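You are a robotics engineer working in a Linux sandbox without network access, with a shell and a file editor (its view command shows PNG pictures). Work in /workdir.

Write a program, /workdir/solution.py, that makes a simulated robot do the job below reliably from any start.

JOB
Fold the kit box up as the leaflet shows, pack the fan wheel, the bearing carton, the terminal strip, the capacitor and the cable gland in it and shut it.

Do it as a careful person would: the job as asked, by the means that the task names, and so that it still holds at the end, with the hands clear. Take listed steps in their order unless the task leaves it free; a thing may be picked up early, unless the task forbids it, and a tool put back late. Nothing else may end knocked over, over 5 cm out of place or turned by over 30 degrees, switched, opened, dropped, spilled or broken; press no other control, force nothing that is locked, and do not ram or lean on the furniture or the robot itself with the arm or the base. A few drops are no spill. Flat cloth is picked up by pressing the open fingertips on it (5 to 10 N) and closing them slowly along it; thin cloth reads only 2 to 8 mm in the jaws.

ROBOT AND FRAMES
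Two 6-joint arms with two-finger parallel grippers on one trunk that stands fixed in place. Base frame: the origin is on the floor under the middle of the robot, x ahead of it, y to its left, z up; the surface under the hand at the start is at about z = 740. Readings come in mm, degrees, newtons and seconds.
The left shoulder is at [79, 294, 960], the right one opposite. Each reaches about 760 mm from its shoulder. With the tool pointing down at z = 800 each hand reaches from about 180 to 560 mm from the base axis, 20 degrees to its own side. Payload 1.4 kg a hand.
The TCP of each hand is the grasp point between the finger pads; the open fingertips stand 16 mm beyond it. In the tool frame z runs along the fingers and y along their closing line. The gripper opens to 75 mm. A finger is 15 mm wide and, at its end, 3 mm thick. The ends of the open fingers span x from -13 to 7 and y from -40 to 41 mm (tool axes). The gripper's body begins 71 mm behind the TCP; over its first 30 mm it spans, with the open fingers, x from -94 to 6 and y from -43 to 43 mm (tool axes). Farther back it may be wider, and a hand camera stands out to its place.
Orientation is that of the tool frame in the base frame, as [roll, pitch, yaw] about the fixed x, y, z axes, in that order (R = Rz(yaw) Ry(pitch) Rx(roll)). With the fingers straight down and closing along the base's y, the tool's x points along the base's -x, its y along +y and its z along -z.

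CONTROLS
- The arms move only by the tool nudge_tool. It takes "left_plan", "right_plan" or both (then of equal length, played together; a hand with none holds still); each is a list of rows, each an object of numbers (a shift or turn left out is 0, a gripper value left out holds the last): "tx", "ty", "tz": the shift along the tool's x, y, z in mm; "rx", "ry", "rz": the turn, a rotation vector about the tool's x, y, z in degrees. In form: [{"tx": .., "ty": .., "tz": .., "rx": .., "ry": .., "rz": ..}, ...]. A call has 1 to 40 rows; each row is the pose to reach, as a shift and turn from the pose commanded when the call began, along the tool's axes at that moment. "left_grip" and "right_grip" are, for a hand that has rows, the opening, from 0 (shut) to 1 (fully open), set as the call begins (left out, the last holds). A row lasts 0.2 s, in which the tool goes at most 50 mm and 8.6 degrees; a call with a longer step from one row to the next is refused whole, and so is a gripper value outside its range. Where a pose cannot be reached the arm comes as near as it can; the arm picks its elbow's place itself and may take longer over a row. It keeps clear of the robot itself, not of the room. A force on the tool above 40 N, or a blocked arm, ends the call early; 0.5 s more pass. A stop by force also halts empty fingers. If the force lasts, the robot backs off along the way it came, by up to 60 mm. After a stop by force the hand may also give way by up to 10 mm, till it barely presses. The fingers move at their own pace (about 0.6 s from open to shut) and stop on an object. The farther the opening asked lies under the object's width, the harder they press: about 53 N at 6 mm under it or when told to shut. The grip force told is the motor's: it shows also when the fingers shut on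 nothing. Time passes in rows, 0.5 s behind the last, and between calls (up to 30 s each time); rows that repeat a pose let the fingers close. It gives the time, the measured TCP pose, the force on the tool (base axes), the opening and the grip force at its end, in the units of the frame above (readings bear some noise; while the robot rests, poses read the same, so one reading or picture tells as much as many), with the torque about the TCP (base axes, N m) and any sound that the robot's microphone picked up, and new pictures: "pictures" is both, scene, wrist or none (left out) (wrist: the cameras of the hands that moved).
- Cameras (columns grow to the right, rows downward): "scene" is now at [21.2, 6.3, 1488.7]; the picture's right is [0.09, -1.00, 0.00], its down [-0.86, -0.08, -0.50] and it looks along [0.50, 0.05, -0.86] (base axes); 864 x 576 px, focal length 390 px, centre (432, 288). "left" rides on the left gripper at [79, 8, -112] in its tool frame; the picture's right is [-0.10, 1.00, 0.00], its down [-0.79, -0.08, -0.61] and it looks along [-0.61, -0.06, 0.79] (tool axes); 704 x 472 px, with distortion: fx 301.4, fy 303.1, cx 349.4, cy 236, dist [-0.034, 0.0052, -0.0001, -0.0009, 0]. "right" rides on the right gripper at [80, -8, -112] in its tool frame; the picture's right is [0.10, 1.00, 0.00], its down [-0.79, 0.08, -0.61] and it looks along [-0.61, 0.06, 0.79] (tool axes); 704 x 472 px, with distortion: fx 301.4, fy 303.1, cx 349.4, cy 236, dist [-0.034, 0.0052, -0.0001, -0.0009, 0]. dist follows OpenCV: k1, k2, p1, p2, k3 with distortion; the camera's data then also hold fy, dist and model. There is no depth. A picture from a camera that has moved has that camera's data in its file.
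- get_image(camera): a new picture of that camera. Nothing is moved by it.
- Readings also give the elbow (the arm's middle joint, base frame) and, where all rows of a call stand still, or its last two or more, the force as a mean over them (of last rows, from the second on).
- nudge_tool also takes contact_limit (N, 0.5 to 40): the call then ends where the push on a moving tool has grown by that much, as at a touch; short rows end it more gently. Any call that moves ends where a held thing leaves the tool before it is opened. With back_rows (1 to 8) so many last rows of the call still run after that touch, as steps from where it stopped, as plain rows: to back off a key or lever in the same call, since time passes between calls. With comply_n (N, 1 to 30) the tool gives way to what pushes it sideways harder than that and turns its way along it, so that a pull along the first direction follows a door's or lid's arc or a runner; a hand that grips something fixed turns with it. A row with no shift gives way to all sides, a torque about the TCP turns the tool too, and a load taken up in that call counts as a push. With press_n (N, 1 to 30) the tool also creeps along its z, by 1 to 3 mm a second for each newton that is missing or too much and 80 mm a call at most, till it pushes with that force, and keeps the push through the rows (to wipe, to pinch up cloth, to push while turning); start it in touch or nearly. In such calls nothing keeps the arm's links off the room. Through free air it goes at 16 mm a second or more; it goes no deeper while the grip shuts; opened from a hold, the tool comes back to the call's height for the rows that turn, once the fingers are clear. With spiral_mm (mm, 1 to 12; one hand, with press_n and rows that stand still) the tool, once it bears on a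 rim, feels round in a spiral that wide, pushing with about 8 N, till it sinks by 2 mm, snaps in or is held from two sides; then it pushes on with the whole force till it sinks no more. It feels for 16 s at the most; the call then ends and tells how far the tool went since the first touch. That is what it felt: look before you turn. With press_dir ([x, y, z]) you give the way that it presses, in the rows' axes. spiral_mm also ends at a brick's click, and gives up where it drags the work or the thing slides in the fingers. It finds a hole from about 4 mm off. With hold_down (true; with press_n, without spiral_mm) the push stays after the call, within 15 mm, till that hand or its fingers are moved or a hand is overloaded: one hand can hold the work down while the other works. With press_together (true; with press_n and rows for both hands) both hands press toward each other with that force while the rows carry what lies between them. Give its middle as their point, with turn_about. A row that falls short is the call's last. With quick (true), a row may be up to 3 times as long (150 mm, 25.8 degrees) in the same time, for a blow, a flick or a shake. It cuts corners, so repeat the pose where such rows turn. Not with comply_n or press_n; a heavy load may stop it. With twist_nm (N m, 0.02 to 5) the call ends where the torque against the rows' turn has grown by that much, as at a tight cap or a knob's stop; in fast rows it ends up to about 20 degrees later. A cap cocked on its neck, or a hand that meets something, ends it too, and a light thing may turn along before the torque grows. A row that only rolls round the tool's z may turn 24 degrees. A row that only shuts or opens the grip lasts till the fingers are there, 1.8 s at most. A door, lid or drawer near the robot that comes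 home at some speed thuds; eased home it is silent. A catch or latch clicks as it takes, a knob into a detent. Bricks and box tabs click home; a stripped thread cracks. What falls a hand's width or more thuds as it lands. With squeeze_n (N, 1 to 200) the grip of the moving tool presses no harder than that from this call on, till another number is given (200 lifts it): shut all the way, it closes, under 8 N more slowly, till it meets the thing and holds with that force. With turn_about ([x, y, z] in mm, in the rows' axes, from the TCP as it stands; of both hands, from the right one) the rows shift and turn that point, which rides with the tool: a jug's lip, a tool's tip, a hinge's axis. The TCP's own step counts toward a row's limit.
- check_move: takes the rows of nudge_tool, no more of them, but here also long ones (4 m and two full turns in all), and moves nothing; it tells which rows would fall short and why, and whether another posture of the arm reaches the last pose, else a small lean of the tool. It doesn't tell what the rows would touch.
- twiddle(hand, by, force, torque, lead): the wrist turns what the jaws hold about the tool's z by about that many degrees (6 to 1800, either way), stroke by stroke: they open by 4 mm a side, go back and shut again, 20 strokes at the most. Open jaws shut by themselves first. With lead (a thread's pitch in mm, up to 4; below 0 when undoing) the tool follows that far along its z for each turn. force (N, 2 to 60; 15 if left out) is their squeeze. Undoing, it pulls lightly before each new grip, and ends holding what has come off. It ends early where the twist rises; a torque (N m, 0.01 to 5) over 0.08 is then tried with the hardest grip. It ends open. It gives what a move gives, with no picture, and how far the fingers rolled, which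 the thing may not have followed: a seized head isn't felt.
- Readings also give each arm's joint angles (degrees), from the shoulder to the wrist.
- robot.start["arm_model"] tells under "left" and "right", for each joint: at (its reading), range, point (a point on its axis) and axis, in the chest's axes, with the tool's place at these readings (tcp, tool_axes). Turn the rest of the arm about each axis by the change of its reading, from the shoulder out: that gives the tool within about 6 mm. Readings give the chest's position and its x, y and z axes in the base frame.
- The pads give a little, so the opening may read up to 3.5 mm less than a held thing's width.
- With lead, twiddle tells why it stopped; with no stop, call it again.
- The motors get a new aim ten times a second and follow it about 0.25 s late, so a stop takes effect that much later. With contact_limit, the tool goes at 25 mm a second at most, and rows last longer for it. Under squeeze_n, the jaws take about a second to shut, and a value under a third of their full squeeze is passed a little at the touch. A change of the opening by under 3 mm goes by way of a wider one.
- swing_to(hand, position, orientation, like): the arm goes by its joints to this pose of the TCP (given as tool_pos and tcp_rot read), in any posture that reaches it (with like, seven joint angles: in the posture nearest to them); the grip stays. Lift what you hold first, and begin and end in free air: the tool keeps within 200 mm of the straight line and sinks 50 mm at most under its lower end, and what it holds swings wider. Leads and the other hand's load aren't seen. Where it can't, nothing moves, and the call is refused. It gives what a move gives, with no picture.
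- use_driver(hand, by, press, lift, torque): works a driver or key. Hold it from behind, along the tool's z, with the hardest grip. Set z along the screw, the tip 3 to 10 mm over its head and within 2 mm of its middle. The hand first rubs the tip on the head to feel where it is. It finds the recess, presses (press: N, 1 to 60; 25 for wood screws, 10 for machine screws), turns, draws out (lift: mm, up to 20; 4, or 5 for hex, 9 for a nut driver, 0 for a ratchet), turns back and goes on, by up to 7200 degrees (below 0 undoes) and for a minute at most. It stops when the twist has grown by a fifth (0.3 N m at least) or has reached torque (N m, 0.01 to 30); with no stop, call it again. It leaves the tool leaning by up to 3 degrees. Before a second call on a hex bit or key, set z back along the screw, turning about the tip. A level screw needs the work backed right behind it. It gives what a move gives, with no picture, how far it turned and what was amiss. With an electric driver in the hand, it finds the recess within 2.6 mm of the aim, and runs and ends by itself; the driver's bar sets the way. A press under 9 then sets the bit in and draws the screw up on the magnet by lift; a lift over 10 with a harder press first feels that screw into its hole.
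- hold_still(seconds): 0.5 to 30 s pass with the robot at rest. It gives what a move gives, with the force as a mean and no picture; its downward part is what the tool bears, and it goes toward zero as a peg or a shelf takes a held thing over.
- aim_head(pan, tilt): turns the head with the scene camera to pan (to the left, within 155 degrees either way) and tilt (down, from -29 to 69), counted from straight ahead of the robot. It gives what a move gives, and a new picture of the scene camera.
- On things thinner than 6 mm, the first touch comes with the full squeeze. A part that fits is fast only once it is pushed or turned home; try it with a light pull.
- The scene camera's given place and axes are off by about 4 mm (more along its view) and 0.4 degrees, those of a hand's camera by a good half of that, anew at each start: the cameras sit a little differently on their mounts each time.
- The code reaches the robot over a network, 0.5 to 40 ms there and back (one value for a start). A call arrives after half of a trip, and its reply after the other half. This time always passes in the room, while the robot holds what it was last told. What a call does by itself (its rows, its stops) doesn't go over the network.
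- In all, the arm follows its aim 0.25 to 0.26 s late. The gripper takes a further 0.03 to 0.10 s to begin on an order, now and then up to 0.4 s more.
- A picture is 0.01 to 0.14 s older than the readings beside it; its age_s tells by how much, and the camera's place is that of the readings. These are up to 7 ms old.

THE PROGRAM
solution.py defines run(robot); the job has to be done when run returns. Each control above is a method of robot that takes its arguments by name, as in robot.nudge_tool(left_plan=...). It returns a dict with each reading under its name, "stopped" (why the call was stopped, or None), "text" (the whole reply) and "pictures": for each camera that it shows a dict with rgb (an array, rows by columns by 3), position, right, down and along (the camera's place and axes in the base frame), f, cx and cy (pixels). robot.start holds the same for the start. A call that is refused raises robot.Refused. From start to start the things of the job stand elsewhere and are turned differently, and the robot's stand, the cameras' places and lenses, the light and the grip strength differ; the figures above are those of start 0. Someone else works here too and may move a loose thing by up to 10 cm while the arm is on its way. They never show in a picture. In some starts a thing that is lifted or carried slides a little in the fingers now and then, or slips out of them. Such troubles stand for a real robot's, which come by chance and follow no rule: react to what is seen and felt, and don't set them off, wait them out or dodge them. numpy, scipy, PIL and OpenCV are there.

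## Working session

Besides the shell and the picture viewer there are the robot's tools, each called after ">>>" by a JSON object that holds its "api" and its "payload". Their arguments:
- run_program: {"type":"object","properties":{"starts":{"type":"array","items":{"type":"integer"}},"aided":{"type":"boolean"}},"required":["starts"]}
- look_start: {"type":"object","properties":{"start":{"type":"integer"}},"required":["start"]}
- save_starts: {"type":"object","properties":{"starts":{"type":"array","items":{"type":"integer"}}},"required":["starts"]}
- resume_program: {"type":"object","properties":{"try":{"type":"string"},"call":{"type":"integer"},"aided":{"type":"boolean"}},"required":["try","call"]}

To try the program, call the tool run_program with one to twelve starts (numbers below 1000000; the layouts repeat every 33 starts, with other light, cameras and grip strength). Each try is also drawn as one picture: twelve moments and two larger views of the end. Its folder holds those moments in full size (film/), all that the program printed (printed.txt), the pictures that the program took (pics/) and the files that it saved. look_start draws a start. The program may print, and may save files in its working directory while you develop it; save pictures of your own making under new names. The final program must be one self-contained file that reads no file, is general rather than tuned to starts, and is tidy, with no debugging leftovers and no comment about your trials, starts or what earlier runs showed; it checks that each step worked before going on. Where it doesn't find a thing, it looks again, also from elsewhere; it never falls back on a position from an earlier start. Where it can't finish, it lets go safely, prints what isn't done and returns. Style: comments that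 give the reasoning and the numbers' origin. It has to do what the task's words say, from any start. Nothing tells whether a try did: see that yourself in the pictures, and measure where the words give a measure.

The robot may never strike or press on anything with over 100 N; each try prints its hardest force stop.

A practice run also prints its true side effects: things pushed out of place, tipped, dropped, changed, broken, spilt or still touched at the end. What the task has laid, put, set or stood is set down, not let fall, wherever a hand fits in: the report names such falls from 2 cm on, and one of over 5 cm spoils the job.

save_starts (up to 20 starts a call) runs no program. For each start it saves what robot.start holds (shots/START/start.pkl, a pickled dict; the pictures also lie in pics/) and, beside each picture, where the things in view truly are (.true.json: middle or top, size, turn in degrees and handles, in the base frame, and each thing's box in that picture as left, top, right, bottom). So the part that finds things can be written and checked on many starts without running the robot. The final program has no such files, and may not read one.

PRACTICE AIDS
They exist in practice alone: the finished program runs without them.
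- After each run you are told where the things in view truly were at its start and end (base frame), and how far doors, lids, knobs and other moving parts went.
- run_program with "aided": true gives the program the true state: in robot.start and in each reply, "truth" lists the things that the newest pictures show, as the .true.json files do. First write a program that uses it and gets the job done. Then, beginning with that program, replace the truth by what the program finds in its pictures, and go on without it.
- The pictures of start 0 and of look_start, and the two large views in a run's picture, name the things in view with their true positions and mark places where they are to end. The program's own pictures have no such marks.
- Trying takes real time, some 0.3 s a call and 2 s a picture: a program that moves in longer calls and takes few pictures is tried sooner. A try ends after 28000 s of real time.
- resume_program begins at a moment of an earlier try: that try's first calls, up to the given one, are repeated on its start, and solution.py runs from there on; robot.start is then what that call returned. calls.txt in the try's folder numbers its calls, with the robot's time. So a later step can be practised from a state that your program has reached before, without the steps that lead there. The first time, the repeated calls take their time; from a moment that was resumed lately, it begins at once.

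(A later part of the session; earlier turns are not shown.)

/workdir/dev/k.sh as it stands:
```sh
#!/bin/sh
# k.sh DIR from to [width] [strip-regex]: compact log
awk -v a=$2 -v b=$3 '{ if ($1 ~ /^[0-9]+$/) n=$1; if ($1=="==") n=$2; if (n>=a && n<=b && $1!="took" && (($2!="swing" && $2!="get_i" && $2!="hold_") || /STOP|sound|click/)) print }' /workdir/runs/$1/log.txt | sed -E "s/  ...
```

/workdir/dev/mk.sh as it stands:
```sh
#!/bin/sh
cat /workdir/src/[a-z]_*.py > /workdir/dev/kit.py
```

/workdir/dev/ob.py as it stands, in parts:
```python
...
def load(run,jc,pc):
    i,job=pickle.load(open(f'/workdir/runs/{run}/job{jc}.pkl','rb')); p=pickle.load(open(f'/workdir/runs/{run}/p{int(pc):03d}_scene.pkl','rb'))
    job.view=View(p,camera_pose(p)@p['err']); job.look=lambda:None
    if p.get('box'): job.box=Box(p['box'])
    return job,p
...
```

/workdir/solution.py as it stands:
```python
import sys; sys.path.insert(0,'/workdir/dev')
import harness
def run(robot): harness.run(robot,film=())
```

```bash
cd /workdir; cat src/d_arm.py; cat dev/go.sh; cat dev/harness.py 2>/dev/null | head -150; ls dev
```

```text
# ---------------------------------------------------------------------------------- the arms

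FINGERTIPS = pose(place=(0, 0, 16))         # the program's tool frame, seen from the TCP
JAW = 75.0
JOINTS = [0, 1, 3, 4, 5, 6]                 # the third of the seven readings never moves
STIFFNESS = np.array([80, 80, 80, 10, 10, 10.0])    # N m / rad: a joint's torque over its lag
ELBOW_UP = np.array([20, 20, 90, 70, 90, 0.0])      # where the search for joint angles begins


class Aim:
    """Where the fingertips are to be, and the force and torque (N mm) they are to exert there."""

    def __init__(self, frame, force=(0, 0, 0), torque=(0, 0, 0)):
        self.frame, self.load = frame, np.array([force, torque], float)

    def moved(self, motion):
        return Aim(motion @ self.frame, *self.load @ motion[:3, :3].T)

    def pushing(self, force):
        return Aim(self.frame, force)

    def raised(self, height):
        return Aim(shifted(self.frame, height * UP))

    def at_height(self, height):
        return self.raised(height - self.frame[2, 3])

    def towards(self, other, share):
        return Aim(between(self.frame, other.frame, share),
                   *(self.load + share * (other.load - self.load)))


def pointing(place, fingers, camera_side, force=(0, 0, 0), torque=(0, 0, 0)):
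    """Aim with the fingers along one direction and the hand's camera towards another."""
    z = unit(fingers)
    x = unit(camera_side - z * (z @ camera_side))
    return Aim(pose(np.c_[x, np.cross(z, x), z], place), force, torque)


def clearance(aim, jaw, points):
    """The least distance from the hand at an aim to any of the points; below 0 within it."""
    inner = jaw / 2
    blocks = np.array([[(-13, inner, -25), (7, inner + 7, 0)],              # fingertip
                       [(-25, inner, -87), (7, inner + 16, -25)],           # finger
                       [(-94, 0, -220), (6, 43, -87)],                      # body
                       [(0, 0, -155), (100, 28, -108)]])                    # camera
    local = apply(inverse(aim.frame), points)
    local[:, 1] = abs(local[:, 1])
    outside = np.maximum(blocks[:, None, 0] - local, local - blocks[:, None, 1])
    return (np.linalg.norm(np.maximum(outside, 0), axis=2) + np.minimum(outside.max(2), 0)).min()


class Arm:
    """The robot's own model of an arm, and how the real arm differs from it.

    The errors are: six joint zeros, the sag of four joints under the hand's weight, the arm's
    foot as the scene camera would place it, and the seat of the hand's camera.
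    """

    USUAL = np.r_[np.zeros(6), 0.1, 0, 0.45, 0.45, 0, 0, 0, 0, -0.3, np.zeros(7)]
    SPREAD = np.r_[1, 1, 1, 2.5, 2.5, 2.5, 0.1, 0.1, 0.2, 0.2,
                   20, 20, 10, 0.3, 0.3, 0.8, 3, 3, 3, 0.3, 0.3, 0.3]

    def __init__(self, model, chest):
        self.zero, self.limits = np.array(model["at"])[JOINTS], np.array(model["range"])[JOINTS]
        self.limits[2, 0] = 20                  # the elbow is stretched at 14 degrees
        self.points = np.array(model["point"])[JOINTS] + chest
        self.axes = np.array([unit(axis) for axis in np.array(model["axis"])[JOINTS]])
        self.twists = np.zeros((6, 4, 4))
        self.twists[:, :3, :3] = np.cross(np.eye(3), self.axes[:, None])
        self.twists[:, :3, 3] = np.cross(self.points, self.axes)
        axes = Rotation.from_matrix(np.transpose(model["tool_axes"])).as_matrix()
        self.tool = pose(axes, np.add(model["tcp"], chest)) @ FINGERTIPS
        self.errors = self.USUAL.copy()

    def forward(self, angles):
        """The fingertips' pose as the robot reckons it, and the joints' points and axes."""
        turn = (angles - self.zero)[:, None, None]
        links = np.eye(4) + sin(turn) * self.twists + (1 - cos(turn)) * self.twists @ self.twists
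        for i in range(1, 6):
            links[i] = links[i - 1] @ links[i]
        points = np.einsum("nij,nj->ni", links[:, :3, :3], self.points) + links[:, :3, 3]
        return links[5] @ self.tool, points, np.einsum("nij,nj->ni", links[:, :3, :3], self.axes)

    def true_pose(self, angles, errors=None):
        """Where the fingertips truly are at these joint readings."""
        errors = self.errors if errors is None else errors
        frame, points, axes = self.forward(angles)
        weight_at = apply(frame, [0, 0, -106])
        lever = -np.cross(axes, weight_at - points)[1:5, 2] / 100
        bent = angles + errors[:6] + np.r_[0, errors[6:10] * lever, 0]
        foot = about([420, 0, TABLE_Z], errors[13:16])
        return shifted(foot, errors[10:13]) @ self.forward(bent)[0]

    def solve(self, goal, angles=ELBOW_UP, true=True):
        """Joint readings at which the fingertips are at the goal, and by how much they miss."""
        for _ in range(30):
            frame, points, axes = self.forward(angles)
            reached = self.true_pose(angles) if true else frame
            miss = np.r_[(goal - reached)[:3, 3], 3.5 * turn_of(goal @ inverse(reached))]
            if np.linalg.norm(miss) < 0.1:
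                break
            slopes = np.c_[np.radians(np.cross(axes, frame[:3, 3] - points)), 3.5 * axes].T
            for _ in range(2):                  # the second time without the joints at their stops
                step = np.linalg.solve(slopes.T @ slopes + 0.02 * np.eye(6), slopes.T @ miss)
                slopes[:, angles == np.where(step < 0, *self.limits.T)] = 0
            before = angles
            angles = np.clip(angles + step * min(1, 30 / abs(step).max()), *self.limits.T)
            if abs(angles - before).max() < 0.002 * np.linalg.norm(miss):   # held up by a limit
                break
        return angles, np.linalg.norm(miss)

    def room(self, goal):
        """Degrees left to the nearest joint limit; below 0 out of reach."""
        angles, miss = self.solve(goal)
        return -miss if miss > 1 else abs(self.limits.T - angles).min()

    def yielding(self, angles, load):
        """How far each joint's command must lie ahead for the fingertips to exert a load."""
        frame, points, axes = self.forward(angles)
        torques = np.cross(axes, frame[:3, 3] - points) @ load[0] + axes @ load[1]
        return np.degrees(torques / 1000 / STIFFNESS)


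class Hand:
    """One hand.  Its aims are given in the rig's work frame, which is mostly that of the box."""

    def __init__(self, rig, name, start):
        self.rig, self.name, self.side = rig, name, SIDE[name]
        self.arm = Arm(start["arm_model"][name], start["chest position"])
        self.mount = inverse(self.read_pose) @ camera_pose(start["pictures"][name])
        self.resync()

    def reading(self, key):
        return self.rig.readings[f"{self.name}_{key}"]

    @property
    def other(self):
        return self.rig.hands[OTHER[self.name]]

    @property
    def jaw(self):
        return self.reading("grip_width")

    @property
    def read_pose(self):
        matrix = Rotation.from_euler("xyz", self.reading("tcp_rot"), degrees=True).as_matrix()
        return pose(matrix, self.reading("tool_pos")) @ FINGERTIPS

    @property
    def angles(self):
        """The joint readings, made finer with the pose reading."""
        return self.arm.solve(self.read_pose, np.array(self.reading("joint angles"))[JOINTS],
                              true=False)[0]

    @property
    def now(self):
        """Where the fingertips truly are, in the work frame."""
        return inverse(self.rig.frame) @ self.arm.true_pose(self.angles)

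    @property
    def aim(self):
        """What was last asked of the hand, in the work frame."""
        return self.goal.moved(inverse(self.rig.frame))

    def camera(self, angles, errors=None):
        """Where the hand's camera truly is at these joint readings, in the base frame."""
        errors = self.arm.errors if errors is None else errors
        return self.arm.true_pose(angles, errors) @ small_pose(errors[16:]) @ self.mount

    def resync(self):
        """Takes the arm as it stands for what was commanded."""
        self.posture, self.command = self.angles, self.read_pose
        self.goal = Aim(self.arm.true_pose(self.posture))

    def command_for(self, goal, posture):
        """The posture at a goal in the base frame, and the pose to command so as to rest there."""
        posture, miss = self.arm.solve(goal.frame, posture)
        if miss > 25:
            raise Trouble(f"the {self.name} hand cannot reach")
        ahead = posture + self.arm.yielding(posture, goal.load)
        return posture, self.arm.forward(np.clip(ahead, *(self.arm.limits + [1, -1]).T))[0]

    def go(self, *aims, **options):
        self.rig.move({self: aims}, **options)

    def row(self, command):
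        """A pose to command as a row of a plan."""
        step = six_of(FINGERTIPS @ inverse(self.command) @ command @ inverse(FINGERTIPS))
        return dict(zip(("tx", "ty", "tz", "rx", "ry", "rz"), step.tolist()))

    def feasible(self, aims):
        """The aims before the first at which the arm would meet the other arm or the trunk."""
        posture, plan = self.posture, []
        for aim in aims:
            posture, command = self.command_for(aim.moved(self.rig.frame), posture)
            plan.append(self.row(command))
        reply = self.rig.robot.check_move(**{f"{self.name}_plan": plan})
        short = re.search(r"fall short: row (\d+)", reply["text"])
        return aims[:int(short[1]) - 1] if short else aims

    def leeway(self, *aims):
        """How near the hand comes to the box as the joints turn evenly from aim to aim."""
        postures = [self.arm.solve(self.rig.frame @ aim.frame)[0] for aim in aims]
        way = np.linspace(postures, postures[1:] + postures[-1:], 12).reshape(-1, 6)
        return min(clearance(Aim(self.arm.true_pose(angles)), self.jaw, self.rig.obstacles)
                   for angles in way)

    def swing(self, aim):
        """Goes to an aim through free air, setting out or arriving higher if the box is between."""
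        start, aim = Aim(self.aim.frame), Aim(aim.frame)
        wanted, ways = min(self.leeway(start), self.leeway(aim), 20) - 3, []
        for rise, drop in sorted(50 * np.mgrid[:4, :4].reshape(2, -1).T, key=sum):
            high = [self.eased(end.raised(z)) if z else end
                    for end, z in ((start, rise), (aim, drop))]
            if all(self.arm.room(self.rig.frame @ end.frame) > 0
                   for end, z in zip(high, (rise, drop)) if z):
                ways.append((self.leeway(start, *high, aim), high))
                if ways[-1][0] >= wanted:
                    break
        first, last = max(ways, key=lambda way: way[0])[1]
        if first is not start:
            self.go(first, speed=150)
        self.turn_joints(last)
        if last is not aim:
            self.go(aim, speed=150)

    def turn_joints(self, aim):
        """Goes to an aim by the joints, which also takes any load off."""
        goal = Aim(self.rig.frame @ aim.frame)
        posture, command = self.command_for(goal, ELBOW_UP)
        tcp = command @ inverse(FINGERTIPS)
        self.rig.call("swing_to", hand=self.name, position=tcp[:3, 3].tolist(),
                      orientation=Rotation.from_matrix(tcp[:3, :3]).as_euler("xyz", True).tolist(),
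                      like=np.insert(posture, 2, 0).tolist())
        self.goal, self.posture, self.command = goal, posture, command

    def eased(self, aim):
        """The aim, leaning towards the shoulder as far as the arm's reach demands."""
        place = aim.frame[:3, 3]
        for lean in range(0, 33, 4):
            leaning = about(place, lean * np.cross(UP, self.towards_shoulder(place))) @ aim.frame
            if self.arm.room(self.rig.frame @ leaning) > 2:
                return Aim(leaning, *aim.load)
        return aim

    def midway(self, *ends):
        """Halfway between two aims, turned the way round that the wrist's range allows."""
        frames = [self.rig.frame @ end.frame for end in ends]
        turned = self.arm.true_pose(np.mean([self.arm.solve(frame)[0] for frame in frames], 0))
        middle = pose(turned[:3, :3], np.mean(frames, 0)[:3, 3])
        return self.eased(Aim(inverse(self.rig.frame) @ middle))

    def reach(self, aim, height, **options):
        """Swings to a height above an aim and comes straight down to it."""
        self.swing(self.eased(aim.at_height(height)))
        self.go(aim.pushing((0, 0, 0)), speed=150, **options)

    def rise(self, height=95):
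        """Takes the load off and goes straight up."""
        start = Aim(self.aim.frame)
        self.go(start, speed=60, push=8)
        self.go(self.eased(start.at_height(height)), speed=150)

    def towards_shoulder(self, place):
        """The level direction from a point of the work frame to the arm's shoulder."""
        shoulder = apply(inverse(self.rig.frame), self.arm.points[0])
        return unit(np.r_[shoulder[:2] - place[:2], 0])

    @property
    def outward(self):
        """The axis of the work frame that points most nearly to this hand's own side."""
        own = self.side * self.rig.frame[1, :3]
        return np.round(own / abs(own).max() * 0.5001)

    def park(self):
        """To its own side, out of the scene camera's way."""
        aim = pointing([300, 480 * self.side, 964], -UP, -U)
        if np.linalg.norm(self.goal.frame - aim.frame) > 1:
            self.swing(aim.moved(inverse(self.rig.frame)))

    def look(self):
        self.rig.call("nudge_tool", pictures="wrist", **{f"{self.name}_plan": [{}]})
        return View(self.rig.readings["pictures"][self.name], self.camera(self.angles))


class Rig:
    """The robot, its latest readings and its two hands."""

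    def __init__(self, robot):
        self.robot, self.readings, self.frame = robot, dict(robot.start), np.eye(4)
        self.hands = {name: Hand(self, name, robot.start) for name in HANDS}
        self.left, self.right = self.hands.values()
        self.camera_error, self.gaze, self.clicks = np.eye(4), None, 0
        self.obstacles = np.array([[400, 0, TABLE_Z]])

    def call(self, control, **arguments):
        """Calls the robot, and raises Trouble where it refuses, stops or falls short."""
        try:
            reply = getattr(self.robot, control)(**arguments)
        except self.robot.Refused as refusal:
            trouble = Refusal(f"{control} was refused: {refusal}")
        else:
            self.readings.update(reply)
            self.clicks += reply["text"].count("click")
            reason = reply.get("stopped") or next((k for k in reply if "out of reach" in k), None)
            trouble = reason and Trouble(reason)
        if trouble:
            for hand in self.hands.values():
                if f"{hand.name}_plan" in arguments or arguments.get("hand") == hand.name:
                    hand.resync()
            raise trouble

    def move(self, paths, speed=40, turn=5, push=3, grip=None, squeeze=None):
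        """Takes the hands through their aims, in step with each other.

        A row goes as far as `speed` (mm/s) allows, turns by `turn` degrees and changes the force
        by `push` newtons at the most.  `grip` is an opening in mm for the first hand.
        """
        legs = max(map(len, paths.values()))
        paths = {hand: [hand.goal] + [aims[min(i, len(aims) - 1)].moved(self.frame)
                                      for i in range(legs)] for hand, aims in paths.items()}
        commands = {hand: [hand.command] for hand in paths}
        postures, ends = {hand: hand.posture for hand in paths}, {}
        for leg in range(legs):
            count = 1
            for a, b in (path[leg:leg + 2] for path in paths.values()):
                count = max(count, np.linalg.norm((b.frame - a.frame)[:3, 3]) / (0.2 * speed),
                            np.linalg.norm(turn_of(inverse(a.frame) @ b.frame)) / turn,
                            np.linalg.norm((b.load - a.load) * [[1], [0.012]]) / push)
            for share in np.linspace(0, 1, int(np.ceil(count - 1e-6)) + 1)[1:]:
                for hand, path in paths.items():
                    postures[hand], ends[hand] = hand.command_for(
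                        path[leg].towards(path[leg + 1], share), postures[hand])
                self.add_rows(commands, ends)
        options = {} if squeeze is None else {"squeeze_n": squeeze}
        if grip is not None:
            options[f"{next(iter(paths)).name}_grip"] = grip / JAW
        for first in range(1, len(next(iter(commands.values()))), 40):
            for hand, poses in commands.items():
                poses = poses[first:first + 40]
                options[f"{hand.name}_plan"] = [hand.row(command) for command in poses]
                hand.command, hand.posture, hand.goal = poses[-1], postures[hand], paths[hand][-1]
            self.call("nudge_tool", **options)

    @staticmethod
    def add_rows(commands, ends):
        """Adds a row for each hand, or more where one would pass the 50 mm or 8.6 degrees."""
        steps = [six_of(inverse(commands[hand][-1]) @ end) for hand, end in ends.items()]
        count = 1 + int(max(max(np.linalg.norm(s[:3]) / 46, np.linalg.norm(s[3:]) / 8.4)
                            for s in steps))
        for hand, end in ends.items():
            last = commands[hand][-1]
            commands[hand] += [between(last, end, (i + 1) / count) for i in range(count)]

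    def wait(self, seconds):
        self.call("hold_still", seconds=seconds)

    def park(self):
        with suppress(Trouble):             # the right arm may bar the left one's way
            self.left.park()
        self.right.park()
        self.left.park()

    def look(self, gaze):
        """A picture of the scene camera at a pan and tilt, with both hands out of its way."""
        self.park()
        if self.gaze == tuple(gaze):
            self.call("get_image", camera="scene")
        else:
            self.call("aim_head", pan=float(gaze[0]), tilt=float(gaze[1]))
            self.gaze = tuple(gaze)
        picture = self.readings["pictures"]["scene"]
        return View(picture, camera_pose(picture) @ self.camera_error)


#!/bin/sh
# go.sh "kwargs": writes the dev solution
sh /workdir/dev/mk.sh; python -m pyflakes /workdir/dev/kit.py 2>/dev/null
printf "import sys; sys.path.insert(0,'/workdir/dev')\nimport harness\ndef run(robot): harness.run(robot,$1)\n" > /workdir/solution.py
"""dev harness: logging, truth comparison, resume"""
import sys,os,glob,pickle,time,traceback,warnings; sys.path.insert(0,'/workdir/dev'); warnings.filterwarnings('ignore')
import numpy as np, kit
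from kit import *
np.set_printoptions(precision=1,suppress=True,linewidth=200)
AB={c:''.join(w[0] for w in c.split()) for c in CREASES}; TN={'left lid wing':'left wing','right lid wing':'right wing','lid flap':'flap'}
def fmt(b): return '(%.0f,%.0f,%.0f) '%(b['x'],b['y'],wrap(b['heading']))+' '.join('%s=%.0f'%(AB[c],b[c]) for c in CREASES if abs(b[c])>2)
def tru(T):
    o={}
    for t in T or []:
        n=t['name'][8:]
        if t['name']=='kit box': o.update(x=t['centre'][0],y=t['centre'][1],heading=t['yaw']+90)
        elif 'now' in t: o[TN.get(n,n)]=t['now']
    return o
class Spy:
    def __init__(s,robot,n): s.r=robot; s.n=n; s.start=robot.start; s.Refused=robot.Refused; s.job=None; s.truth=None; s.film=False; s.log=open('log.txt','w',buffering=1)
    def __getattr__(s,k):
        def f(**a):
            if s.film and k=='nudge_tool': a['pictures']='both' if a.get('pictures') else 'scene'
            s.n+=1; r=getattr(s.r,k)(**a); j=s.job; line='%d %s'%(s.n,k[:5])
            for c,p in (r.get('pictures') or {}).items():
                pickle.dump(dict(p,truth=r.get('truth'),err=j.rig.camera_error,box=j.box and j.box.values),open(f'p{s.n:03d}_{c}.pkl','wb'))
                if c=='scene': s.truth=r.get('truth')
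            if 'left_tool_pos' in r:
                j.rig.readings.update(r); fr=sys._getframe(1); names=[]
                while fr and len(names)<1:
                    if fr.f_code.co_name not in('call','move','go','swing','turn_joints','reach','rise','park','look','wait','<lambda>') : names.append('%s:%d'%(fr.f_code.co_name,fr.f_lineno))
                    fr=fr.f_back
                line+=' '+names[0]
                for h in j.rig.hands.values():
                    if h.name+'_plan' in a:
                        n=h.now; line+=' |%s aim%s got%s rot%s F%s jaw%.1f'%(h.name[0],h.aim.frame[:3,3].round().astype(int),n[:3,3],turn_of(n@inverse(h.aim.frame)).round().astype(int),(-np.array(h.reading('ft_force'))@j.rig.frame[:3,:3]).round().astype(int),h.jaw)
                if s.film and r.get('truth'): line+=' '+' '.join(('%s=%.1f' if k in('wall top','front wall') else '%s=%.0f')%(AB.get(k,k[0]),v) for k,v in tru(r['truth']).items() if abs(v)>2)
            extra=[l[:220] for l in r['text'].split('\n') if l.split(':')[0] not in r or 'heard' in l or 'out of reach' in l]
            if r.get('stopped'): extra.append('STOP '+r['stopped'])
            s.log.write(' '.join(line.split()+extra).replace('[ ','[')+'\n')
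            return r
        return f
def mend(job):
    if not hasattr(job,'gaze'): job.gaze=np.array([0,58]); job.rig.gaze=(0,58); job.lid_home=False; job.rig.obstacles=job.box.skin()
    return job
def run(robot,resume=None,stop=None,film=(),patch=None):
    """resume=(run,call) or {start-key:(run,call)}"""
    first=0
    if resume:
        first,job=pickle.load(open('/workdir/runs/%s/job%d.pkl'%resume,'rb')); spy=Spy(robot,resume[1]); job.rig.robot=spy; job.rig.readings.update(robot.start); job.rig.clicks=0
    if resume: mend(job)
    if not resume: spy=Spy(robot,0); job=Job(spy)
    spy.job=job; ob=Job.observe
    def observe(self,*a,**k):
        ob(self,*a,**k); T=tru(spy.truth); e=Edges(self.box,self.view).found()
        spy.log.write('  OBS %s ag%.2f  ERR %s\n'%(fmt(self.box),np.nanmean(e),' '.join('%s%+.0f'%(AB.get(k,k[0]),wrap(self.box[k]-v) if k=='heading' else self.box[k]-v) for k,v in T.items() if k in POSE or abs(self.box[k]-v)>3.5)))
    Job.observe=observe
    if patch: patch(job)
    out=[]
    for i,(name,step,*args) in list(enumerate(job.steps()))[first:]:
        job.rig.robot=None; v=job.view; job.view=None; keep=job.rig.readings.pop('pictures',None); pickle.dump((i,job),open(f'job{spy.n}.pkl','wb')); job.rig.robot=spy; job.view=v
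        if stop and stop in name: break
        if job.view is None and i: job.view=job.rig.look(job.gaze)
        spy.film=any(f in name for f in film); n0=spy.n; t=time.time(); c=time.process_time(); spy.log.write('== %d %s\n'%(n0,name))
        try: step(*args)
        except Exception as e:
            print('FAILED',name,'@%d'%n0,'call',spy.n,repr(e) if isinstance(e,Trouble) else traceback.format_exc()[-700:]); break
        finally: spy.log.write('   took %d calls %.0fs cpu %.0fs\n'%(spy.n-n0,time.time()-t,time.process_time()-c))
    print('end',job.box and fmt(job.box))
def offset(du=0,dz=0):
    """pretend that the front hand's calibration is off during the tuck"""
    def patch(job):
        f=kit.tuck_flap
        def g(front,back,*a):
            front.point=front.point+[du,0,dz]; f(front,back,*a); front.point=front.point-[du,0,dz]
        kit.tuck_flap=g
    return patch
def tabs(job):
    def shut(self):
        p=Across(job.left,(-BACK,0),-U); h=p.hand
        h.reach(p.aim(-7,58),90,grip=0)
        for f in (10,20,30):
            h.go(p.aim(-7,50,0,(0,-2)),p.aim(-7,48,0,(0,-f)))
            h.go(p.aim(-7,56),push=8)
        h.go(p.aim(-4,60),grip=30); h.go(p.aim(-4,25)); h.go(p.aim(-4,25),grip=0,squeeze=17)
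        h.go(p.aim(-4,15,0,(0,-26)),push=2); h.go(p.aim(-4,15,0,(0,-6)),push=6); h.go(p.aim(-4,15,0,(0,-6)),grip=30,squeeze=200); h.go(p.aim(-4,75))
    Job.shut=shut
__pycache__
blank_mean.npy
blank_med.png
cal24.pkl
cal3.pkl
calfit1.py
calfit2.py
calres13.pkl
calres2.pkl
calres24.pkl
calres29.pkl
calres8.pkl
dry.py
ed.py
edge.py
feas.py
fg.py
fing.py
flatfit.py
fp.py
full.py
geom.py
go.sh
harness.py
hp.py
k.sh
kin.py
kit.py
l.sh
lg.py
lidk.py
lint.py
margins.py
mk.sh
mont.py
ob.py
pc.py
pin.py
probe.py
rect.py
rig.py
rl.py
s2.py
s3.py
s4.py
s5.py
sp.py
st.py
steps.py
steps_f.py
steps_old.py
survey.py
sv.py
t.py
t.sh
top.py
tp.py
util.py
v.py
vt.py
wt.py
```

```bash
cd /workdir; sh dev/go.sh "resume=('104_start56',489),stop='press',film=('shut',)"; cat solution.py; grep -E "^==|OBS|STOP" runs/104_start56/log.txt | tail -40 | cut -c1-260
```

```text
import sys; sys.path.insert(0,'/workdir/dev')
import harness
def run(robot): harness.run(robot,resume=('104_start56',489),stop='press',film=('shut',))
  OBS (380,-10,-88) fw=90 wt=80 iw=99 bw=19 ls=89 lfe=90 lbe=91 rs=89 rfe=90 rbe=90 ag0.93  ERR x-2 y-2 h+0
== 284 turn the box back
  OBS (367,11,0) fw=90 wt=80 iw=99 bw=18 ls=89 lfe=90 lbe=89 rs=89 rfe=90 rbe=89 ag0.88  ERR x-3 y-1 h-1
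  OBS (367,11,0) fw=90 wt=80 iw=99 bw=18 ls=89 lfe=90 lbe=90 rs=89 rfe=90 rbe=89 ag0.88  ERR x-3 y-1 h-1
== 299 raise the back wall and the lid
  OBS (367,11,0) fw=90 wt=80 iw=99 bw=34 l=39 ls=89 lfe=90 lbe=91 rs=89 rfe=90 rbe=89 ag0.90  ERR x-3 y-1 h-1 rw-12
== 318 move the box out to the hands' best reach
== 318 fold in the left wing
  OBS (365,12,2) fw=90 wt=80 iw=99 bw=31 l=36 ls=89 lfe=90 lbe=92 lw=87 rs=89 rfe=90 rbe=89 ag0.89  ERR x-4 y-2 h-0 rw-12
== 337 fold in the right wing
  OBS (363,11,-0) fw=90 wt=80 iw=99 bw=29 l=35 ls=89 lfe=90 lbe=92 lw=87 rs=89 rfe=90 rbe=90 rw=87 ag0.89  ERR x-3 y-1 h-0
== 356 fold the flap
  OBS (363,10,-0) fw=90 wt=80 iw=99 bw=26 l=38 f=58 ls=89 lfe=90 lbe=91 lw=88 rs=89 rfe=90 rbe=90 rw=88 ag0.89  ERR x-3 y-2 h-0
== 374 pack the fan wheel
  OBS (363,10,-0) fw=90 wt=80 iw=99 bw=27 l=37 f=58 ls=89 lfe=90 lbe=91 lw=88 rs=89 rfe=90 rbe=90 rw=88 ag0.88  ERR x-3 y-2 h-0
== 386 pack the bearing carton
392 nudge set_down:1949 |l aim[349 4 805] got[378.2 241.7 776.3] rot[0 0 1] F[-1 0 0] jaw10.0 STOP stopped in row 16 (left hand): the held thing left the tool; the commanded pose is now the measured one
  OBS (363,10,-0) fw=90 wt=80 iw=99 bw=27 l=37 f=58 ls=89 lfe=90 lbe=91 lw=88 rs=89 rfe=90 rbe=90 rw=88 ag0.88  ERR x-3 y-2 h-0
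  OBS (363,10,-0) fw=90 wt=80 iw=99 bw=27 l=37 f=58 ls=89 lfe=90 lbe=91 lw=89 rs=89 rfe=90 rbe=91 rw=88 ag0.88  ERR x-3 y-2 h-0
== 412 pack the terminal strip
  OBS (363,10,-0) fw=90 wt=80 iw=99 bw=27 l=37 f=58 ls=89 lfe=90 lbe=91 lw=88 rs=89 rfe=90 rbe=90 rw=88 ag0.89  ERR x-3 y-2 h-0
== 424 pack the capacitor
  OBS (363,10,-0) fw=90 wt=80 iw=99 bw=27 l=37 f=58 ls=89 lfe=90 lbe=91 lw=88 rs=89 rfe=90 rbe=90 rw=88 ag0.89  ERR x-3 y-2 h-0
== 436 pack the cable gland
442 nudge set_down:1949 |r aim[401 2 805] got[396.6 -28.9 804.7] rot[0 0 0] F[-1 -1 0] jaw0.0 STOP stopped in row 26 (right hand): the held thing left the tool; the commanded pose is now the measured one
  OBS (363,10,-0) fw=90 wt=80 iw=99 bw=27 l=37 f=58 ls=89 lfe=90 lbe=92 lw=88 rs=89 rfe=90 rbe=90 rw=88 ag0.88  ERR x-3 y-2 h-0
  OBS (365,13,1) fw=90 wt=80 iw=99 bw=26 l=39 f=55 ls=89 lfe=90 lbe=92 lw=88 rs=89 rfe=90 rbe=90 rw=88 ag0.85  ERR x-3 y-1 h-0
  OBS (365,13,1) fw=90 wt=80 iw=99 bw=26 l=39 f=55 ls=89 lfe=90 lbe=92 lw=89 rs=89 rfe=90 rbe=90 rw=88 ag0.85  ERR x-3 y-2 h-0
== 469 check the packing
== 472 turn the lid to the right hand
  OBS (374,-18,-89) fw=90 wt=80 iw=99 bw=33 l=27 f=57 ls=89 lfe=90 lbe=89 lw=92 rs=89 rfe=90 rbe=88 rw=82 ag0.95  ERR x-2 y-0 h+0 lw+6
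  OBS (374,-18,-89) fw=90 wt=80 iw=99 bw=33 l=27 f=57 ls=89 lfe=90 lbe=87 lw=92 rs=89 rfe=90 rbe=88 rw=82 ag0.94  ERR x-2 y-0 h+0 rw-4 lw+6
== 489 shut the lid
  OBS (377,-28,-88) fw=90 wt=80 iw=99 bw=46 l=34 f=57 ls=89 lfe=90 lbe=86 lw=95 rs=89 rfe=90 rbe=86 rw=84 ag0.85  ERR x-2 y-0 h-0 lw+9
  OBS (379,-38,-88) fw=90 wt=80 iw=99 bw=47 l=34 f=57 ls=89 lfe=90 lbe=86 lw=92 rs=89 rfe=90 rbe=88 rw=83 ag0.85  ERR x-2 y+0 h-1 lw+5
  OBS (382,-49,-87) fw=90 wt=80 iw=99 bw=48 l=34 f=57 ls=89 lfe=90 lbe=85 lw=95 rs=89 rfe=90 rbe=87 rw=82 ag0.85  ERR x-2 y+0 h-0 lw+9
  OBS (385,-58,-87) fw=90 wt=80 iw=99 bw=49 l=34 f=58 ls=89 lfe=90 lbe=85 lw=94 rs=89 rfe=90 rbe=88 rw=80 ag0.84  ERR x-2 y-0 h-0 lw+8
  OBS (377,-23,-91) fw=90 wt=80 iw=99 bw=48 l=34 f=58 ls=89 lfe=90 lbe=88 lw=97 rs=89 rfe=90 rbe=87 rw=81 ag0.90  ERR x-2 y-0 h+0 lw+11
  OBS (377,-23,-91) fw=90 wt=80 iw=99 bw=48 l=34 f=57 ls=89 lfe=90 lbe=88 lw=97 rs=89 rfe=90 rbe=87 rw=81 ag0.90  ERR x-2 y-0 h+0 lw+11
  OBS (379,-35,-91) fw=90 wt=80 iw=99 bw=49 l=34 f=57 ls=89 lfe=90 lbe=86 lw=92 rs=89 rfe=90 rbe=87 rw=80 ag0.90  ERR x-2 y+0 h-1 lw+6
```

>>> {"api": "resume_program", "payload": {"try": "104_start56", "call": 489, "aided": true}}

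```text
start 56: the program ran to its end; ended at 998 s after 101 calls; force stops 0; side effects: none; picture: runs/105_start56/film.png
truly, at the start (base frame, mm): kit box middle [440.0, -118.0, 741.0], turned -111.0 degrees; fan wheel middle [702.0, -385.0, 749.0], turned -123.0 degrees; kit box inside top [441.0, -118.0, 743.0], turned -111.0 degrees; bearing carton middle [393.0, 163.0, 748.0], turned 145.0 degrees; terminal strip middle [484.0, 90.0, 751.0], turned 81.0 degrees; capacitor middle [533.0, 191.0, 749.0], turned 174.0 degrees; cable gland middle [404.0, -322.0, 751.0], turned 166.0 degrees; kit box right side middle [391.0, -243.0, 741.0], turned to 0.0 degrees (shut 90.0, open 0.0); kit box right back ear middle [474.0, -275.0, 741.0], turned to 0.0 degrees (shut 90.0, open 0.0); kit box right front ear middle [305.0, -209.0, 741.0], turned to -0.0 degrees (shut 90.0, open 0.0); kit box right lid wing middle [559.0, -297.0, 741.0], turned to 0.0 degrees (shut 90.0, open 0.0)
truly, at the end (base frame, mm): kit box middle [382.0, -33.0, 741.0], turned -180.0 degrees; fan wheel middle [318.0, -32.0, 752.0], turned -134.0 degrees; kit box inside top [382.0, -35.0, 743.0], turned -180.0 degrees; bearing carton middle [378.0, -15.0, 751.0], turned -90.0 degrees; terminal strip middle [439.0, -5.0, 754.0], turned 2.0 degrees; capacitor middle [436.0, -60.0, 752.0], turned 0.0 degrees; cable gland middle [343.0, -63.0, 754.0], turned 161.0 degrees; kit box lid flap middle [382.0, -128.0, 909.0], turned to 60.3 degrees (shut 90.0, open 0.0); kit box lid middle [382.0, -136.0, 837.0], turned to 33.9 degrees (shut 90.0, open 0.0); kit box right lid wing middle [273.0, -120.0, 842.0], turned to 80.7 degrees (shut 90.0, open 0.0); kit box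 left lid wing middle [491.0, -120.0, 842.0], turned to 86.1 degrees (shut 90.0, open 0.0); kit box back wall middle [382.0, -115.0, 759.0], turned to 49.5 degrees (shut 90.0, open 0.0); kit box right back ear middle [297.0, -97.0, 763.0], turned to 87.8 degrees (shut 90.0, open 0.0)
truly, parts that move: kit box right side turns from 90 (shut) to 0 (open) degrees: 0 at the start, 0 to 147.3 on the way, 91.2 at the end; kit box right back ear turns from 90 (shut) to 0 (open) degrees: 0 at the start, -30.7 to 149.9 on the way, 87.8 at the end; kit box right front ear turns from 90 (shut) to 0 (open) degrees: -0 at the start, -30.8 to 147.4 on the way, 89.6 at the end; kit box right lid wing turns from 90 (shut) to 0 (open) degrees: 0 at the start, 0 to 145.5 on the way, 80.7 at the end; kit box left front ear turns from 90 (shut) to 0 (open) degrees: -0 at the start, -28.1 to 143.7 on the way, 89.6 at the end; kit box left side turns from 90 (shut) to 0 (open) degrees: 0 at the start, 0 to 146.7 on the way, 89.4 at the end; kit box inner wall turns from 90 (shut) to 0 (open) degrees: -0 at the start, -0 to 110.6 on the way, 97.4 at the end; kit box wall top turns from 90 (shut) to 0 (open) degrees: -0 at the start, -0 to 97.6 on the way, 81.6 at the end
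shutting the lid: the lid does not come down; looking again
shutting the lid: the lid does not come down; looking again
shutting the lid: the lid does not come down; looking again
shutting the lid: the lid does not come down; looking again
shutting the lid: the lid does not come down; looking again
FAILED shut the lid @490 call 590 Trouble('shutting the lid did not work')
end (380,-33,-90) fw=90 wt=80 iw=99 bw=48 l=35 f=57 ls=89 lfe=90 lbe=85 lw=92 rs=89 rfe=90 rbe=86 rw=80
```

```bash
cd /workdir; sh dev/k.sh 105_start56 489 512 230 | head -40; ls runs/105_start56/*.pkl | head -30
```

```text
== 490 shut the lid
492 lower_lid:1601 |l aim[-69 0 28] got[-69.1 -1 30.1] F[1 1 -1] jaw0.0 x=377 y=-20 h=-88 wt=82.6 fw=89.4 iw=96 bw=32
494 lower_lid:1604 |r aim[169 0 64] got[170.1 0 65.1] F[1 0 -1] jaw59.5 x=377 y=-20 h=-88 wt=82.6 fw=89.4 iw=96 l=26 f=55 bw=33 rw=86
495 together:1588 |l aim[-69 0 28] got[-64.6 0 31.9] F[6 2 -1] jaw0.0 |r aim[59 0 64] got[60.7 -1.5 67.6] rot[-1 2 0] F[-7 0 -1] jaw59.9 x=376 y=-20 h=-89 wt=82.5 fw=90.6 iw=96 bw=91 l=36 f=55
496 together:1588 |l aim[-69 0 28] got[-72.3 2.9 30.8] F[5 -1 -3] jaw0.0 |r aim[44 0 53] got[48.6 0.6 66.4] rot[-1 4 0] F[-11 1 -11] jaw59.8 x=378 y=-13 h=-89 wt=82.5 fw=90.6 iw=96 l=42 bw=91 f=55
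498 let_go:1786 |r aim[49 1 66] got[53.9 0.3 65.2] F[-3 0 0] jaw73.5 x=379 y=-13 h=-89 wt=82.5 fw=90.4 iw=96 l=42 bw=91 f=55
499 let_go:1791 |r aim[77 1 156] got[77.6 -0.3 150.4] F[0 2 1] jaw73.6 x=378 y=-18 h=-89 wt=82.5 fw=89.4 iw=96 f=55 l=39 rw=85 lw=86
501 let_go:1786 |l aim[-68 2 31] got[-68.9 2.5 30.2] F[0 0 0] jaw27.8 x=378 y=-29 h=-89 f=55 wt=82.5 fw=89.4 iw=97 l=40 rw=85 lw=86
502 let_go:1791 |l aim[-100 2 118] got[-100.4 1.2 114.6] F[0 0 1] jaw27.8 x=378 y=-29 h=-89 f=55 l=40 wt=82.5 fw=89.4 iw=97 rw=85 lw=86 bw=62
  OBS (379,-29,-88) fw=90 wt=80 iw=99 bw=46 l=35 f=56 lw=93 rw=84 ag0.86  ERR x-1 y+1 h+0 lw+7
508 lower_lid:1601 |l aim[-69 0 28] got[-69.4 -1.8 30.2] F[1 0 -1] jaw0.0 x=380 y=-30 h=-88 wt=82.5 fw=89.4 iw=97 bw=48
510 lower_lid:1604 |r aim[169 0 64] got[170.1 -0.3 64.8] F[0 0 0] jaw59.6 x=380 y=-30 h=-88 wt=82.5 fw=89.4 iw=97 l=34 bw=48 f=59
511 together:1588 |l aim[-69 0 28] got[-64.6 -0.7 32 ] F[8 0 -1] jaw0.0 |r aim[59 0 64] got[60.7 -0.8 66.4] F[-10 0 -1] jaw59.6 x=380 y=-31 h=-88 wt=82.4 fw=90.6 iw=97 bw=91 l=36 f=59
512 together:1588 |l aim[-69 0 28] got[-71 1.5 31.6] F[6 1 -3] jaw0.0 |r aim[44 0 53] got[50.3 1 65.9] rot[-1 3 -1] F[-11 1 -9] jaw59.4 x=382 y=-25 h=-88 wt=82.4 fw=90.5 iw=97 l=42 bw=91 f=59
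runs/105_start56/job489.pkl
runs/105_start56/p490_scene.pkl
runs/105_start56/p492_scene.pkl
runs/105_start56/p494_scene.pkl
runs/105_start56/p495_scene.pkl
runs/105_start56/p496_scene.pkl
runs/105_start56/p498_scene.pkl
runs/105_start56/p499_scene.pkl
runs/105_start56/p501_scene.pkl
runs/105_start56/p502_scene.pkl
runs/105_start56/p505_scene.pkl
runs/105_start56/p506_scene.pkl
runs/105_start56/p508_scene.pkl
runs/105_start56/p510_scene.pkl
runs/105_start56/p511_scene.pkl
runs/105_start56/p512_scene.pkl
runs/105_start56/p514_scene.pkl
runs/105_start56/p515_scene.pkl
runs/105_start56/p517_scene.pkl
runs/105_start56/p518_scene.pkl
runs/105_start56/p521_scene.pkl
runs/105_start56/p522_scene.pkl
runs/105_start56/p524_scene.pkl
runs/105_start56/p526_scene.pkl
runs/105_start56/p527_scene.pkl
runs/105_start56/p528_scene.pkl
runs/105_start56/p530_scene.pkl
runs/105_start56/p531_scene.pkl
runs/105_start56/p533_scene.pkl
runs/105_start56/p534_scene.pkl
```

```bash
cd /workdir; cat dev/v.py
```

```text
#!/usr/bin/env python3
"""v.py RUN spec...   spec = NNNc (c in s,l,r) or a-b:c ; montage to pics/a.png"""
import sys,glob,cv2,numpy as np,os
run=sorted(glob.glob(f'/workdir/runs/{sys.argv[1]}*'))[0]
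N={'s':'scene','l':'left','r':'right'}; fs=[]; W=int(os.environ.get('W',470)); C=int(os.environ.get('C',3))
for a in sys.argv[2:]:
    if '-' in a:
        lo,hi=map(int,a[:-1].split('-')); fs+=[f for i in range(lo,hi+1) for f in glob.glob(f'{run}/p{i:03d}_{N[a[-1]]}.pkl')]
    else: fs+=glob.glob(f'{run}/p{int(a[:-1]):03d}_{N[a[-1]]}.pkl')
ims=[]
for f in fs:
    im=__import__('pickle').load(open(f,'rb'))['rgb'][:,:,::-1].copy()
    if 'scene' in f:
        x0,y0,w=map(int,os.environ.get('CROP','260,130,345').split(',')); im=im[y0:y0+w*2//3,x0:x0+w]
    else: im=im[::-1,::-1]
    im=cv2.resize(im,(W,W*2//3),interpolation=cv2.INTER_CUBIC if im.shape[1]<W else cv2.INTER_AREA); im=(255*(im/255)**.8).astype('uint8')
    cv2.putText(im,os.path.basename(f)[1:6],(4,18),0,.6,(0,0,255),2); ims.append(im)
while len(ims)%C and len(ims)>C: ims.append(ims[0]*0)
cv2.imwrite('/workdir/pics/a.png',np.vstack([np.hstack(ims[i:i+C]) for i in range(0,len(ims),C)]))
```

```bash
cd /workdir; CROP=340,170,240 W=600 C=2 python dev/v.py 105_start56 490s 495s 496s 505s; python - <<'E'
import pickle
for n in (490,495,496,512):
    p=pickle.load(open(f'/workdir/runs/105_start56/p{n}_scene.pkl','rb'))
    print(n,[(t['name'].replace('kit box ',''),t.get('now') or t.get('centre')) for t in p['truth']])
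E
```

```text
490 [('kit box', [377.0, -20.0, 741.0]), ('fan wheel', [314.0, -21.0, 752.0]), ('inside', None), ('bearing carton', [372.0, -1.0, 751.0]), ('terminal strip', [433.0, 7.0, 754.0]), ('capacitor', [431.0, -44.0, 752.0]), ('cable gland', [341.0, -51.0, 754.0]), ('lid flap', 55.3), ('right lid wing', 86.0), ('lid', 25.2), ('left lid wing', 86.2), ('back wall', 32.3), ('right back ear', 87.5)]
495 [('kit box', [376.0, -20.0, 741.0]), ('fan wheel', [314.0, -20.0, 752.0]), ('inside', None), ('bearing carton', [371.0, -1.0, 751.0]), ('terminal strip', [432.0, 6.0, 754.0]), ('cable gland', [340.0, -51.0, 754.0]), ('wall top', 82.5), ('front wall', 90.6), ('inner wall', 96.5), ('back wall', 90.6), ('lid', 35.7), ('left front ear', 90.6), ('right front ear', 90.6), ('right back ear', 91.0), ('left back ear', 91.1), ('lid flap', 55.3)]
496 [('kit box', [378.0, -13.0, 741.0]), ('fan wheel', [316.0, -13.0, 752.0]), ('inside', None), ('bearing carton', [373.0, 7.0, 751.0]), ('terminal strip', [435.0, 14.0, 754.0]), ('cable gland', [342.0, -44.0, 754.0]), ('wall top', 82.5), ('front wall', 90.6), ('inner wall', 96.5), ('lid', 42.4), ('back wall', 90.7), ('left front ear', 90.4), ('right front ear', 90.5), ('right back ear', 93.2), ('lid flap', 55.3), ('left back ear', 93.1)]
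512 [('kit box', [382.0, -25.0, 741.0]), ('fan wheel', [319.0, -26.0, 752.0]), ('inside', None), ('bearing carton', [377.0, -5.0, 751.0]), ('terminal strip', [438.0, 5.0, 754.0]), ('cable gland', [346.0, -57.0, 754.0]), ('wall top', 82.4), ('front wall', 90.5), ('inner wall', 96.6), ('lid', 42.4), ('back wall', 90.7), ('left front ear', 90.2), ('right front ear', 90.3), ('lid flap', 59.4), ('left back ear', 92.5), ('right back ear', 92.6)]
```

View /workdir/pics/a.png

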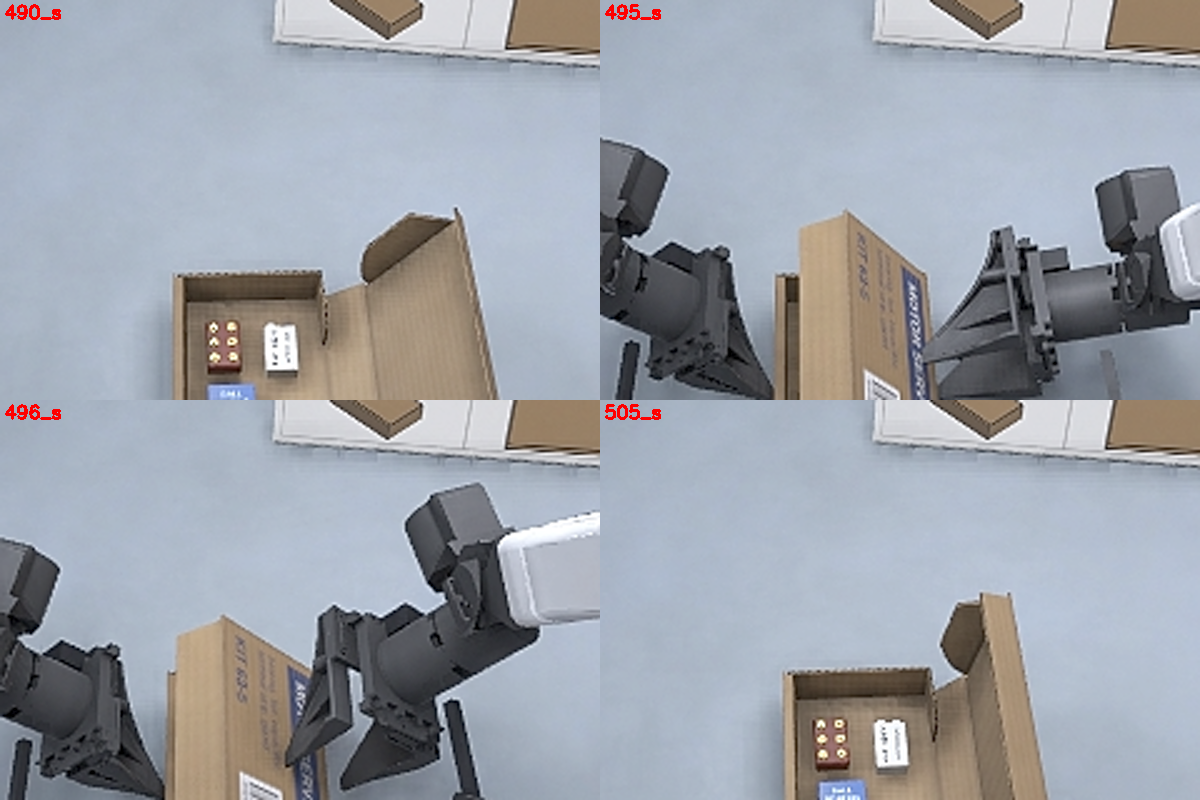

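```bash
cd /workdir; CROP=370,310,195 W=600 C=2 python dev/v.py 105_start56 490s 495s 496s 498s 499s 505s; cat src/b_box.py | sed -n 1,75p; python - <<'E'
import pickle,glob
for f in sorted(glob.glob('/workdir/runs/105_start56/p*_scene.pkl'))[:40]:
    p=pickle.load(open(f,'rb'))
    print(f[-13:-10],[(t['name'].replace('kit box ',''),t.get('now')) for t in p['truth'] if 'side' in t['name'][10:] and 'inside' not in t['name'] or 'wing' in t['name']])
E
```

```text
# ---------------------------------------------------------------------------------- the box

CARD = 3.0                                  # the card's thickness; the creases lie halfway up
BACK, SIDEWAYS = 66.5, 111.5                # the creases round the floor, in u and v
WALL, LID = 45.2, 122.9                     # from crease to crease


class Panel:
    """One stiff piece of the flat blank: its crease, its cut edges and the piece it hangs on."""

    def __init__(self, parent, crease, cuts, corners=()):
        self.parent = parent
        points = np.array([*crease, *corners, *(p for line in cuts for p in line)], float)
        self.outline = cv2.convexHull(points.astype("float32"))[:, 0].astype(float)
        middle = self.outline.mean(0)
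        self.normals = np.array([self.outward(a, b, middle)[:2] for a, b in
                                 zip(self.outline, np.roll(self.outline, -1, 0))])
        self.reach = (self.normals * self.outline).sum(1)
        self.pivot = np.r_[points[0], CARD / 2]
        self.axis = np.cross(UP, self.outward(points[0], points[1], middle))
        # Marks to look for, 5 mm apart: place, direction out of the panel, cut edge or crease.
        self.marks = []
        for line in cuts + [crease] * (parent is not None):
            for a, b in zip(np.array(line, float), np.array(line[1:], float)):
                count = int(np.linalg.norm(b - a) / 5)
                for share in (np.arange(count) + 0.5) / max(count, 1):
                    self.marks.append([*(a + share * (b - a)), CARD / 2,
                                       *self.outward(a, b, middle), line is not crease])
        grid = np.mgrid[-170:280:16, -160:161:16].reshape(2, -1).T
        inner = grid[(grid @ self.normals.T <= self.reach).all(1)]
        self.skin = np.array([mark[:3] for mark in self.marks] + [[*p, CARD / 2] for p in inner])

    @staticmethod
    def outward(a, b, middle):
        normal = unit([b[1] - a[1], a[0] - b[0], 0])
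        return normal * np.sign(normal[:2] @ (a - middle))


def blank_panels():
    """The blank as measured in pictures of it lying flat, parents first."""
    def across(u, v):
        return [(u, -v), (u, v)]

    def ends(*line):
        return [list(line), [(u, -v) for u, v in line]]

    tabbed = [(-118.5, 108.8), (-162.2, 106.5), (-162.2, 79), (-165.3, 77), (-165.3, 47),
              (-162.2, 45), (-162.2, 0)]
    panels = {
        "floor": Panel(None, across(BACK, SIDEWAYS), [], across(-BACK, SIDEWAYS)),
        "front wall": Panel("floor", across(-BACK, 111.5), ends((-BACK, 111.5), (-111.6, 111.5))),
        "wall top": Panel("front wall", across(-111.6, 108), [], across(-118.5, 108)),
        "inner wall": Panel("wall top", across(-118.5, 108.8), ends(*tabbed)),
        "back wall": Panel("floor", across(BACK, 111.5), ends((BACK, 111.5), (111.7, 111.5))),
        "lid": Panel("back wall", across(111.7, 107), [], across(234.6, 107)),
        "flap": Panel("lid", across(234.6, 102.5),
                      ends((234.6, 102.5), (271.3, 90.4), (271.3, 0))),
    }
    for hand, s in SIDE.items():
        side = hand + " side"
        panels[side] = Panel("floor", [(-63.2, s * SIDEWAYS), (63.2, s * SIDEWAYS)],
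                             [[(-63.2, s * 156.5), (63.2, s * 156.5)]])
        for name, root, corner, end in ((" front ear", -63.2, -104, -123.5),
                                        (" back ear", 63.2, 97, 115)):
            cut = [(root, s * 115), (end, s * 115), (end, s * 145), (corner, s * 155),
                   (root, s * 155)]
            panels[hand + name] = Panel(side, [cut[0], cut[-1]], [cut])
        cut = [(u, s * v) for u, v in ((117, 107), (121, 120), (135, 133), (157, 145), (214, 145),
                                       (227.3, 107))]
        panels[hand + " wing"] = Panel("lid", [cut[0], cut[-1]], [cut])
    return panels


PANELS = blank_panels()
CREASES = list(PANELS)[1:]
490 [('right lid wing', 86.0), ('left lid wing', 86.2)]
492 [('right side', 91.7), ('left side', 89.5)]
494 [('right lid wing', 86.0)]
495 []
496 []
498 []
499 [('right lid wing', 84.9), ('left lid wing', 86.2)]
501 [('right lid wing', 84.9), ('left lid wing', 86.2)]
502 [('right lid wing', 84.9), ('left lid wing', 86.2)]
505 [('right lid wing', 84.9), ('left lid wing', 86.2)]
506 [('right lid wing', 84.9), ('left lid wing', 86.2)]
508 [('right side', 91.6), ('left side', 89.5)]
510 [('right side', 91.6)]
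511 []
512 []
514 []
515 [('right lid wing', 83.8), ('left lid wing', 86.2)]
517 [('right lid wing', 83.8), ('left lid wing', 86.2)]
518 [('right lid wing', 83.8), ('left lid wing', 86.2)]
521 [('right lid wing', 83.8), ('left lid wing', 86.2)]
522 [('right lid wing', 83.8), ('left lid wing', 86.2)]
524 [('right side', 91.5), ('left side', 89.4)]
526 [('right side', 91.5)]
527 []
528 []
530 []
531 [('left lid wing', 86.2), ('right lid wing', 82.8)]
533 [('right lid wing', 82.8), ('left lid wing', 86.2)]
534 [('right lid wing', 82.8), ('left lid wing', 86.2)]
537 [('right lid wing', 82.8), ('left lid wing', 86.2)]
538 [('right lid wing', 82.8), ('left lid wing', 86.2)]
540 [('right side', 91.4), ('left side', 89.4)]
542 [('right side', 91.4)]
543 []
544 []
546 []
547 [('left lid wing', 86.2), ('right lid wing', 81.7)]
549 [('left lid wing', 86.2), ('right lid wing', 81.7)]
550 [('left lid wing', 86.2), ('right lid wing', 81.7)]
553 [('right lid wing', 81.7), ('left lid wing', 86.2)]
```

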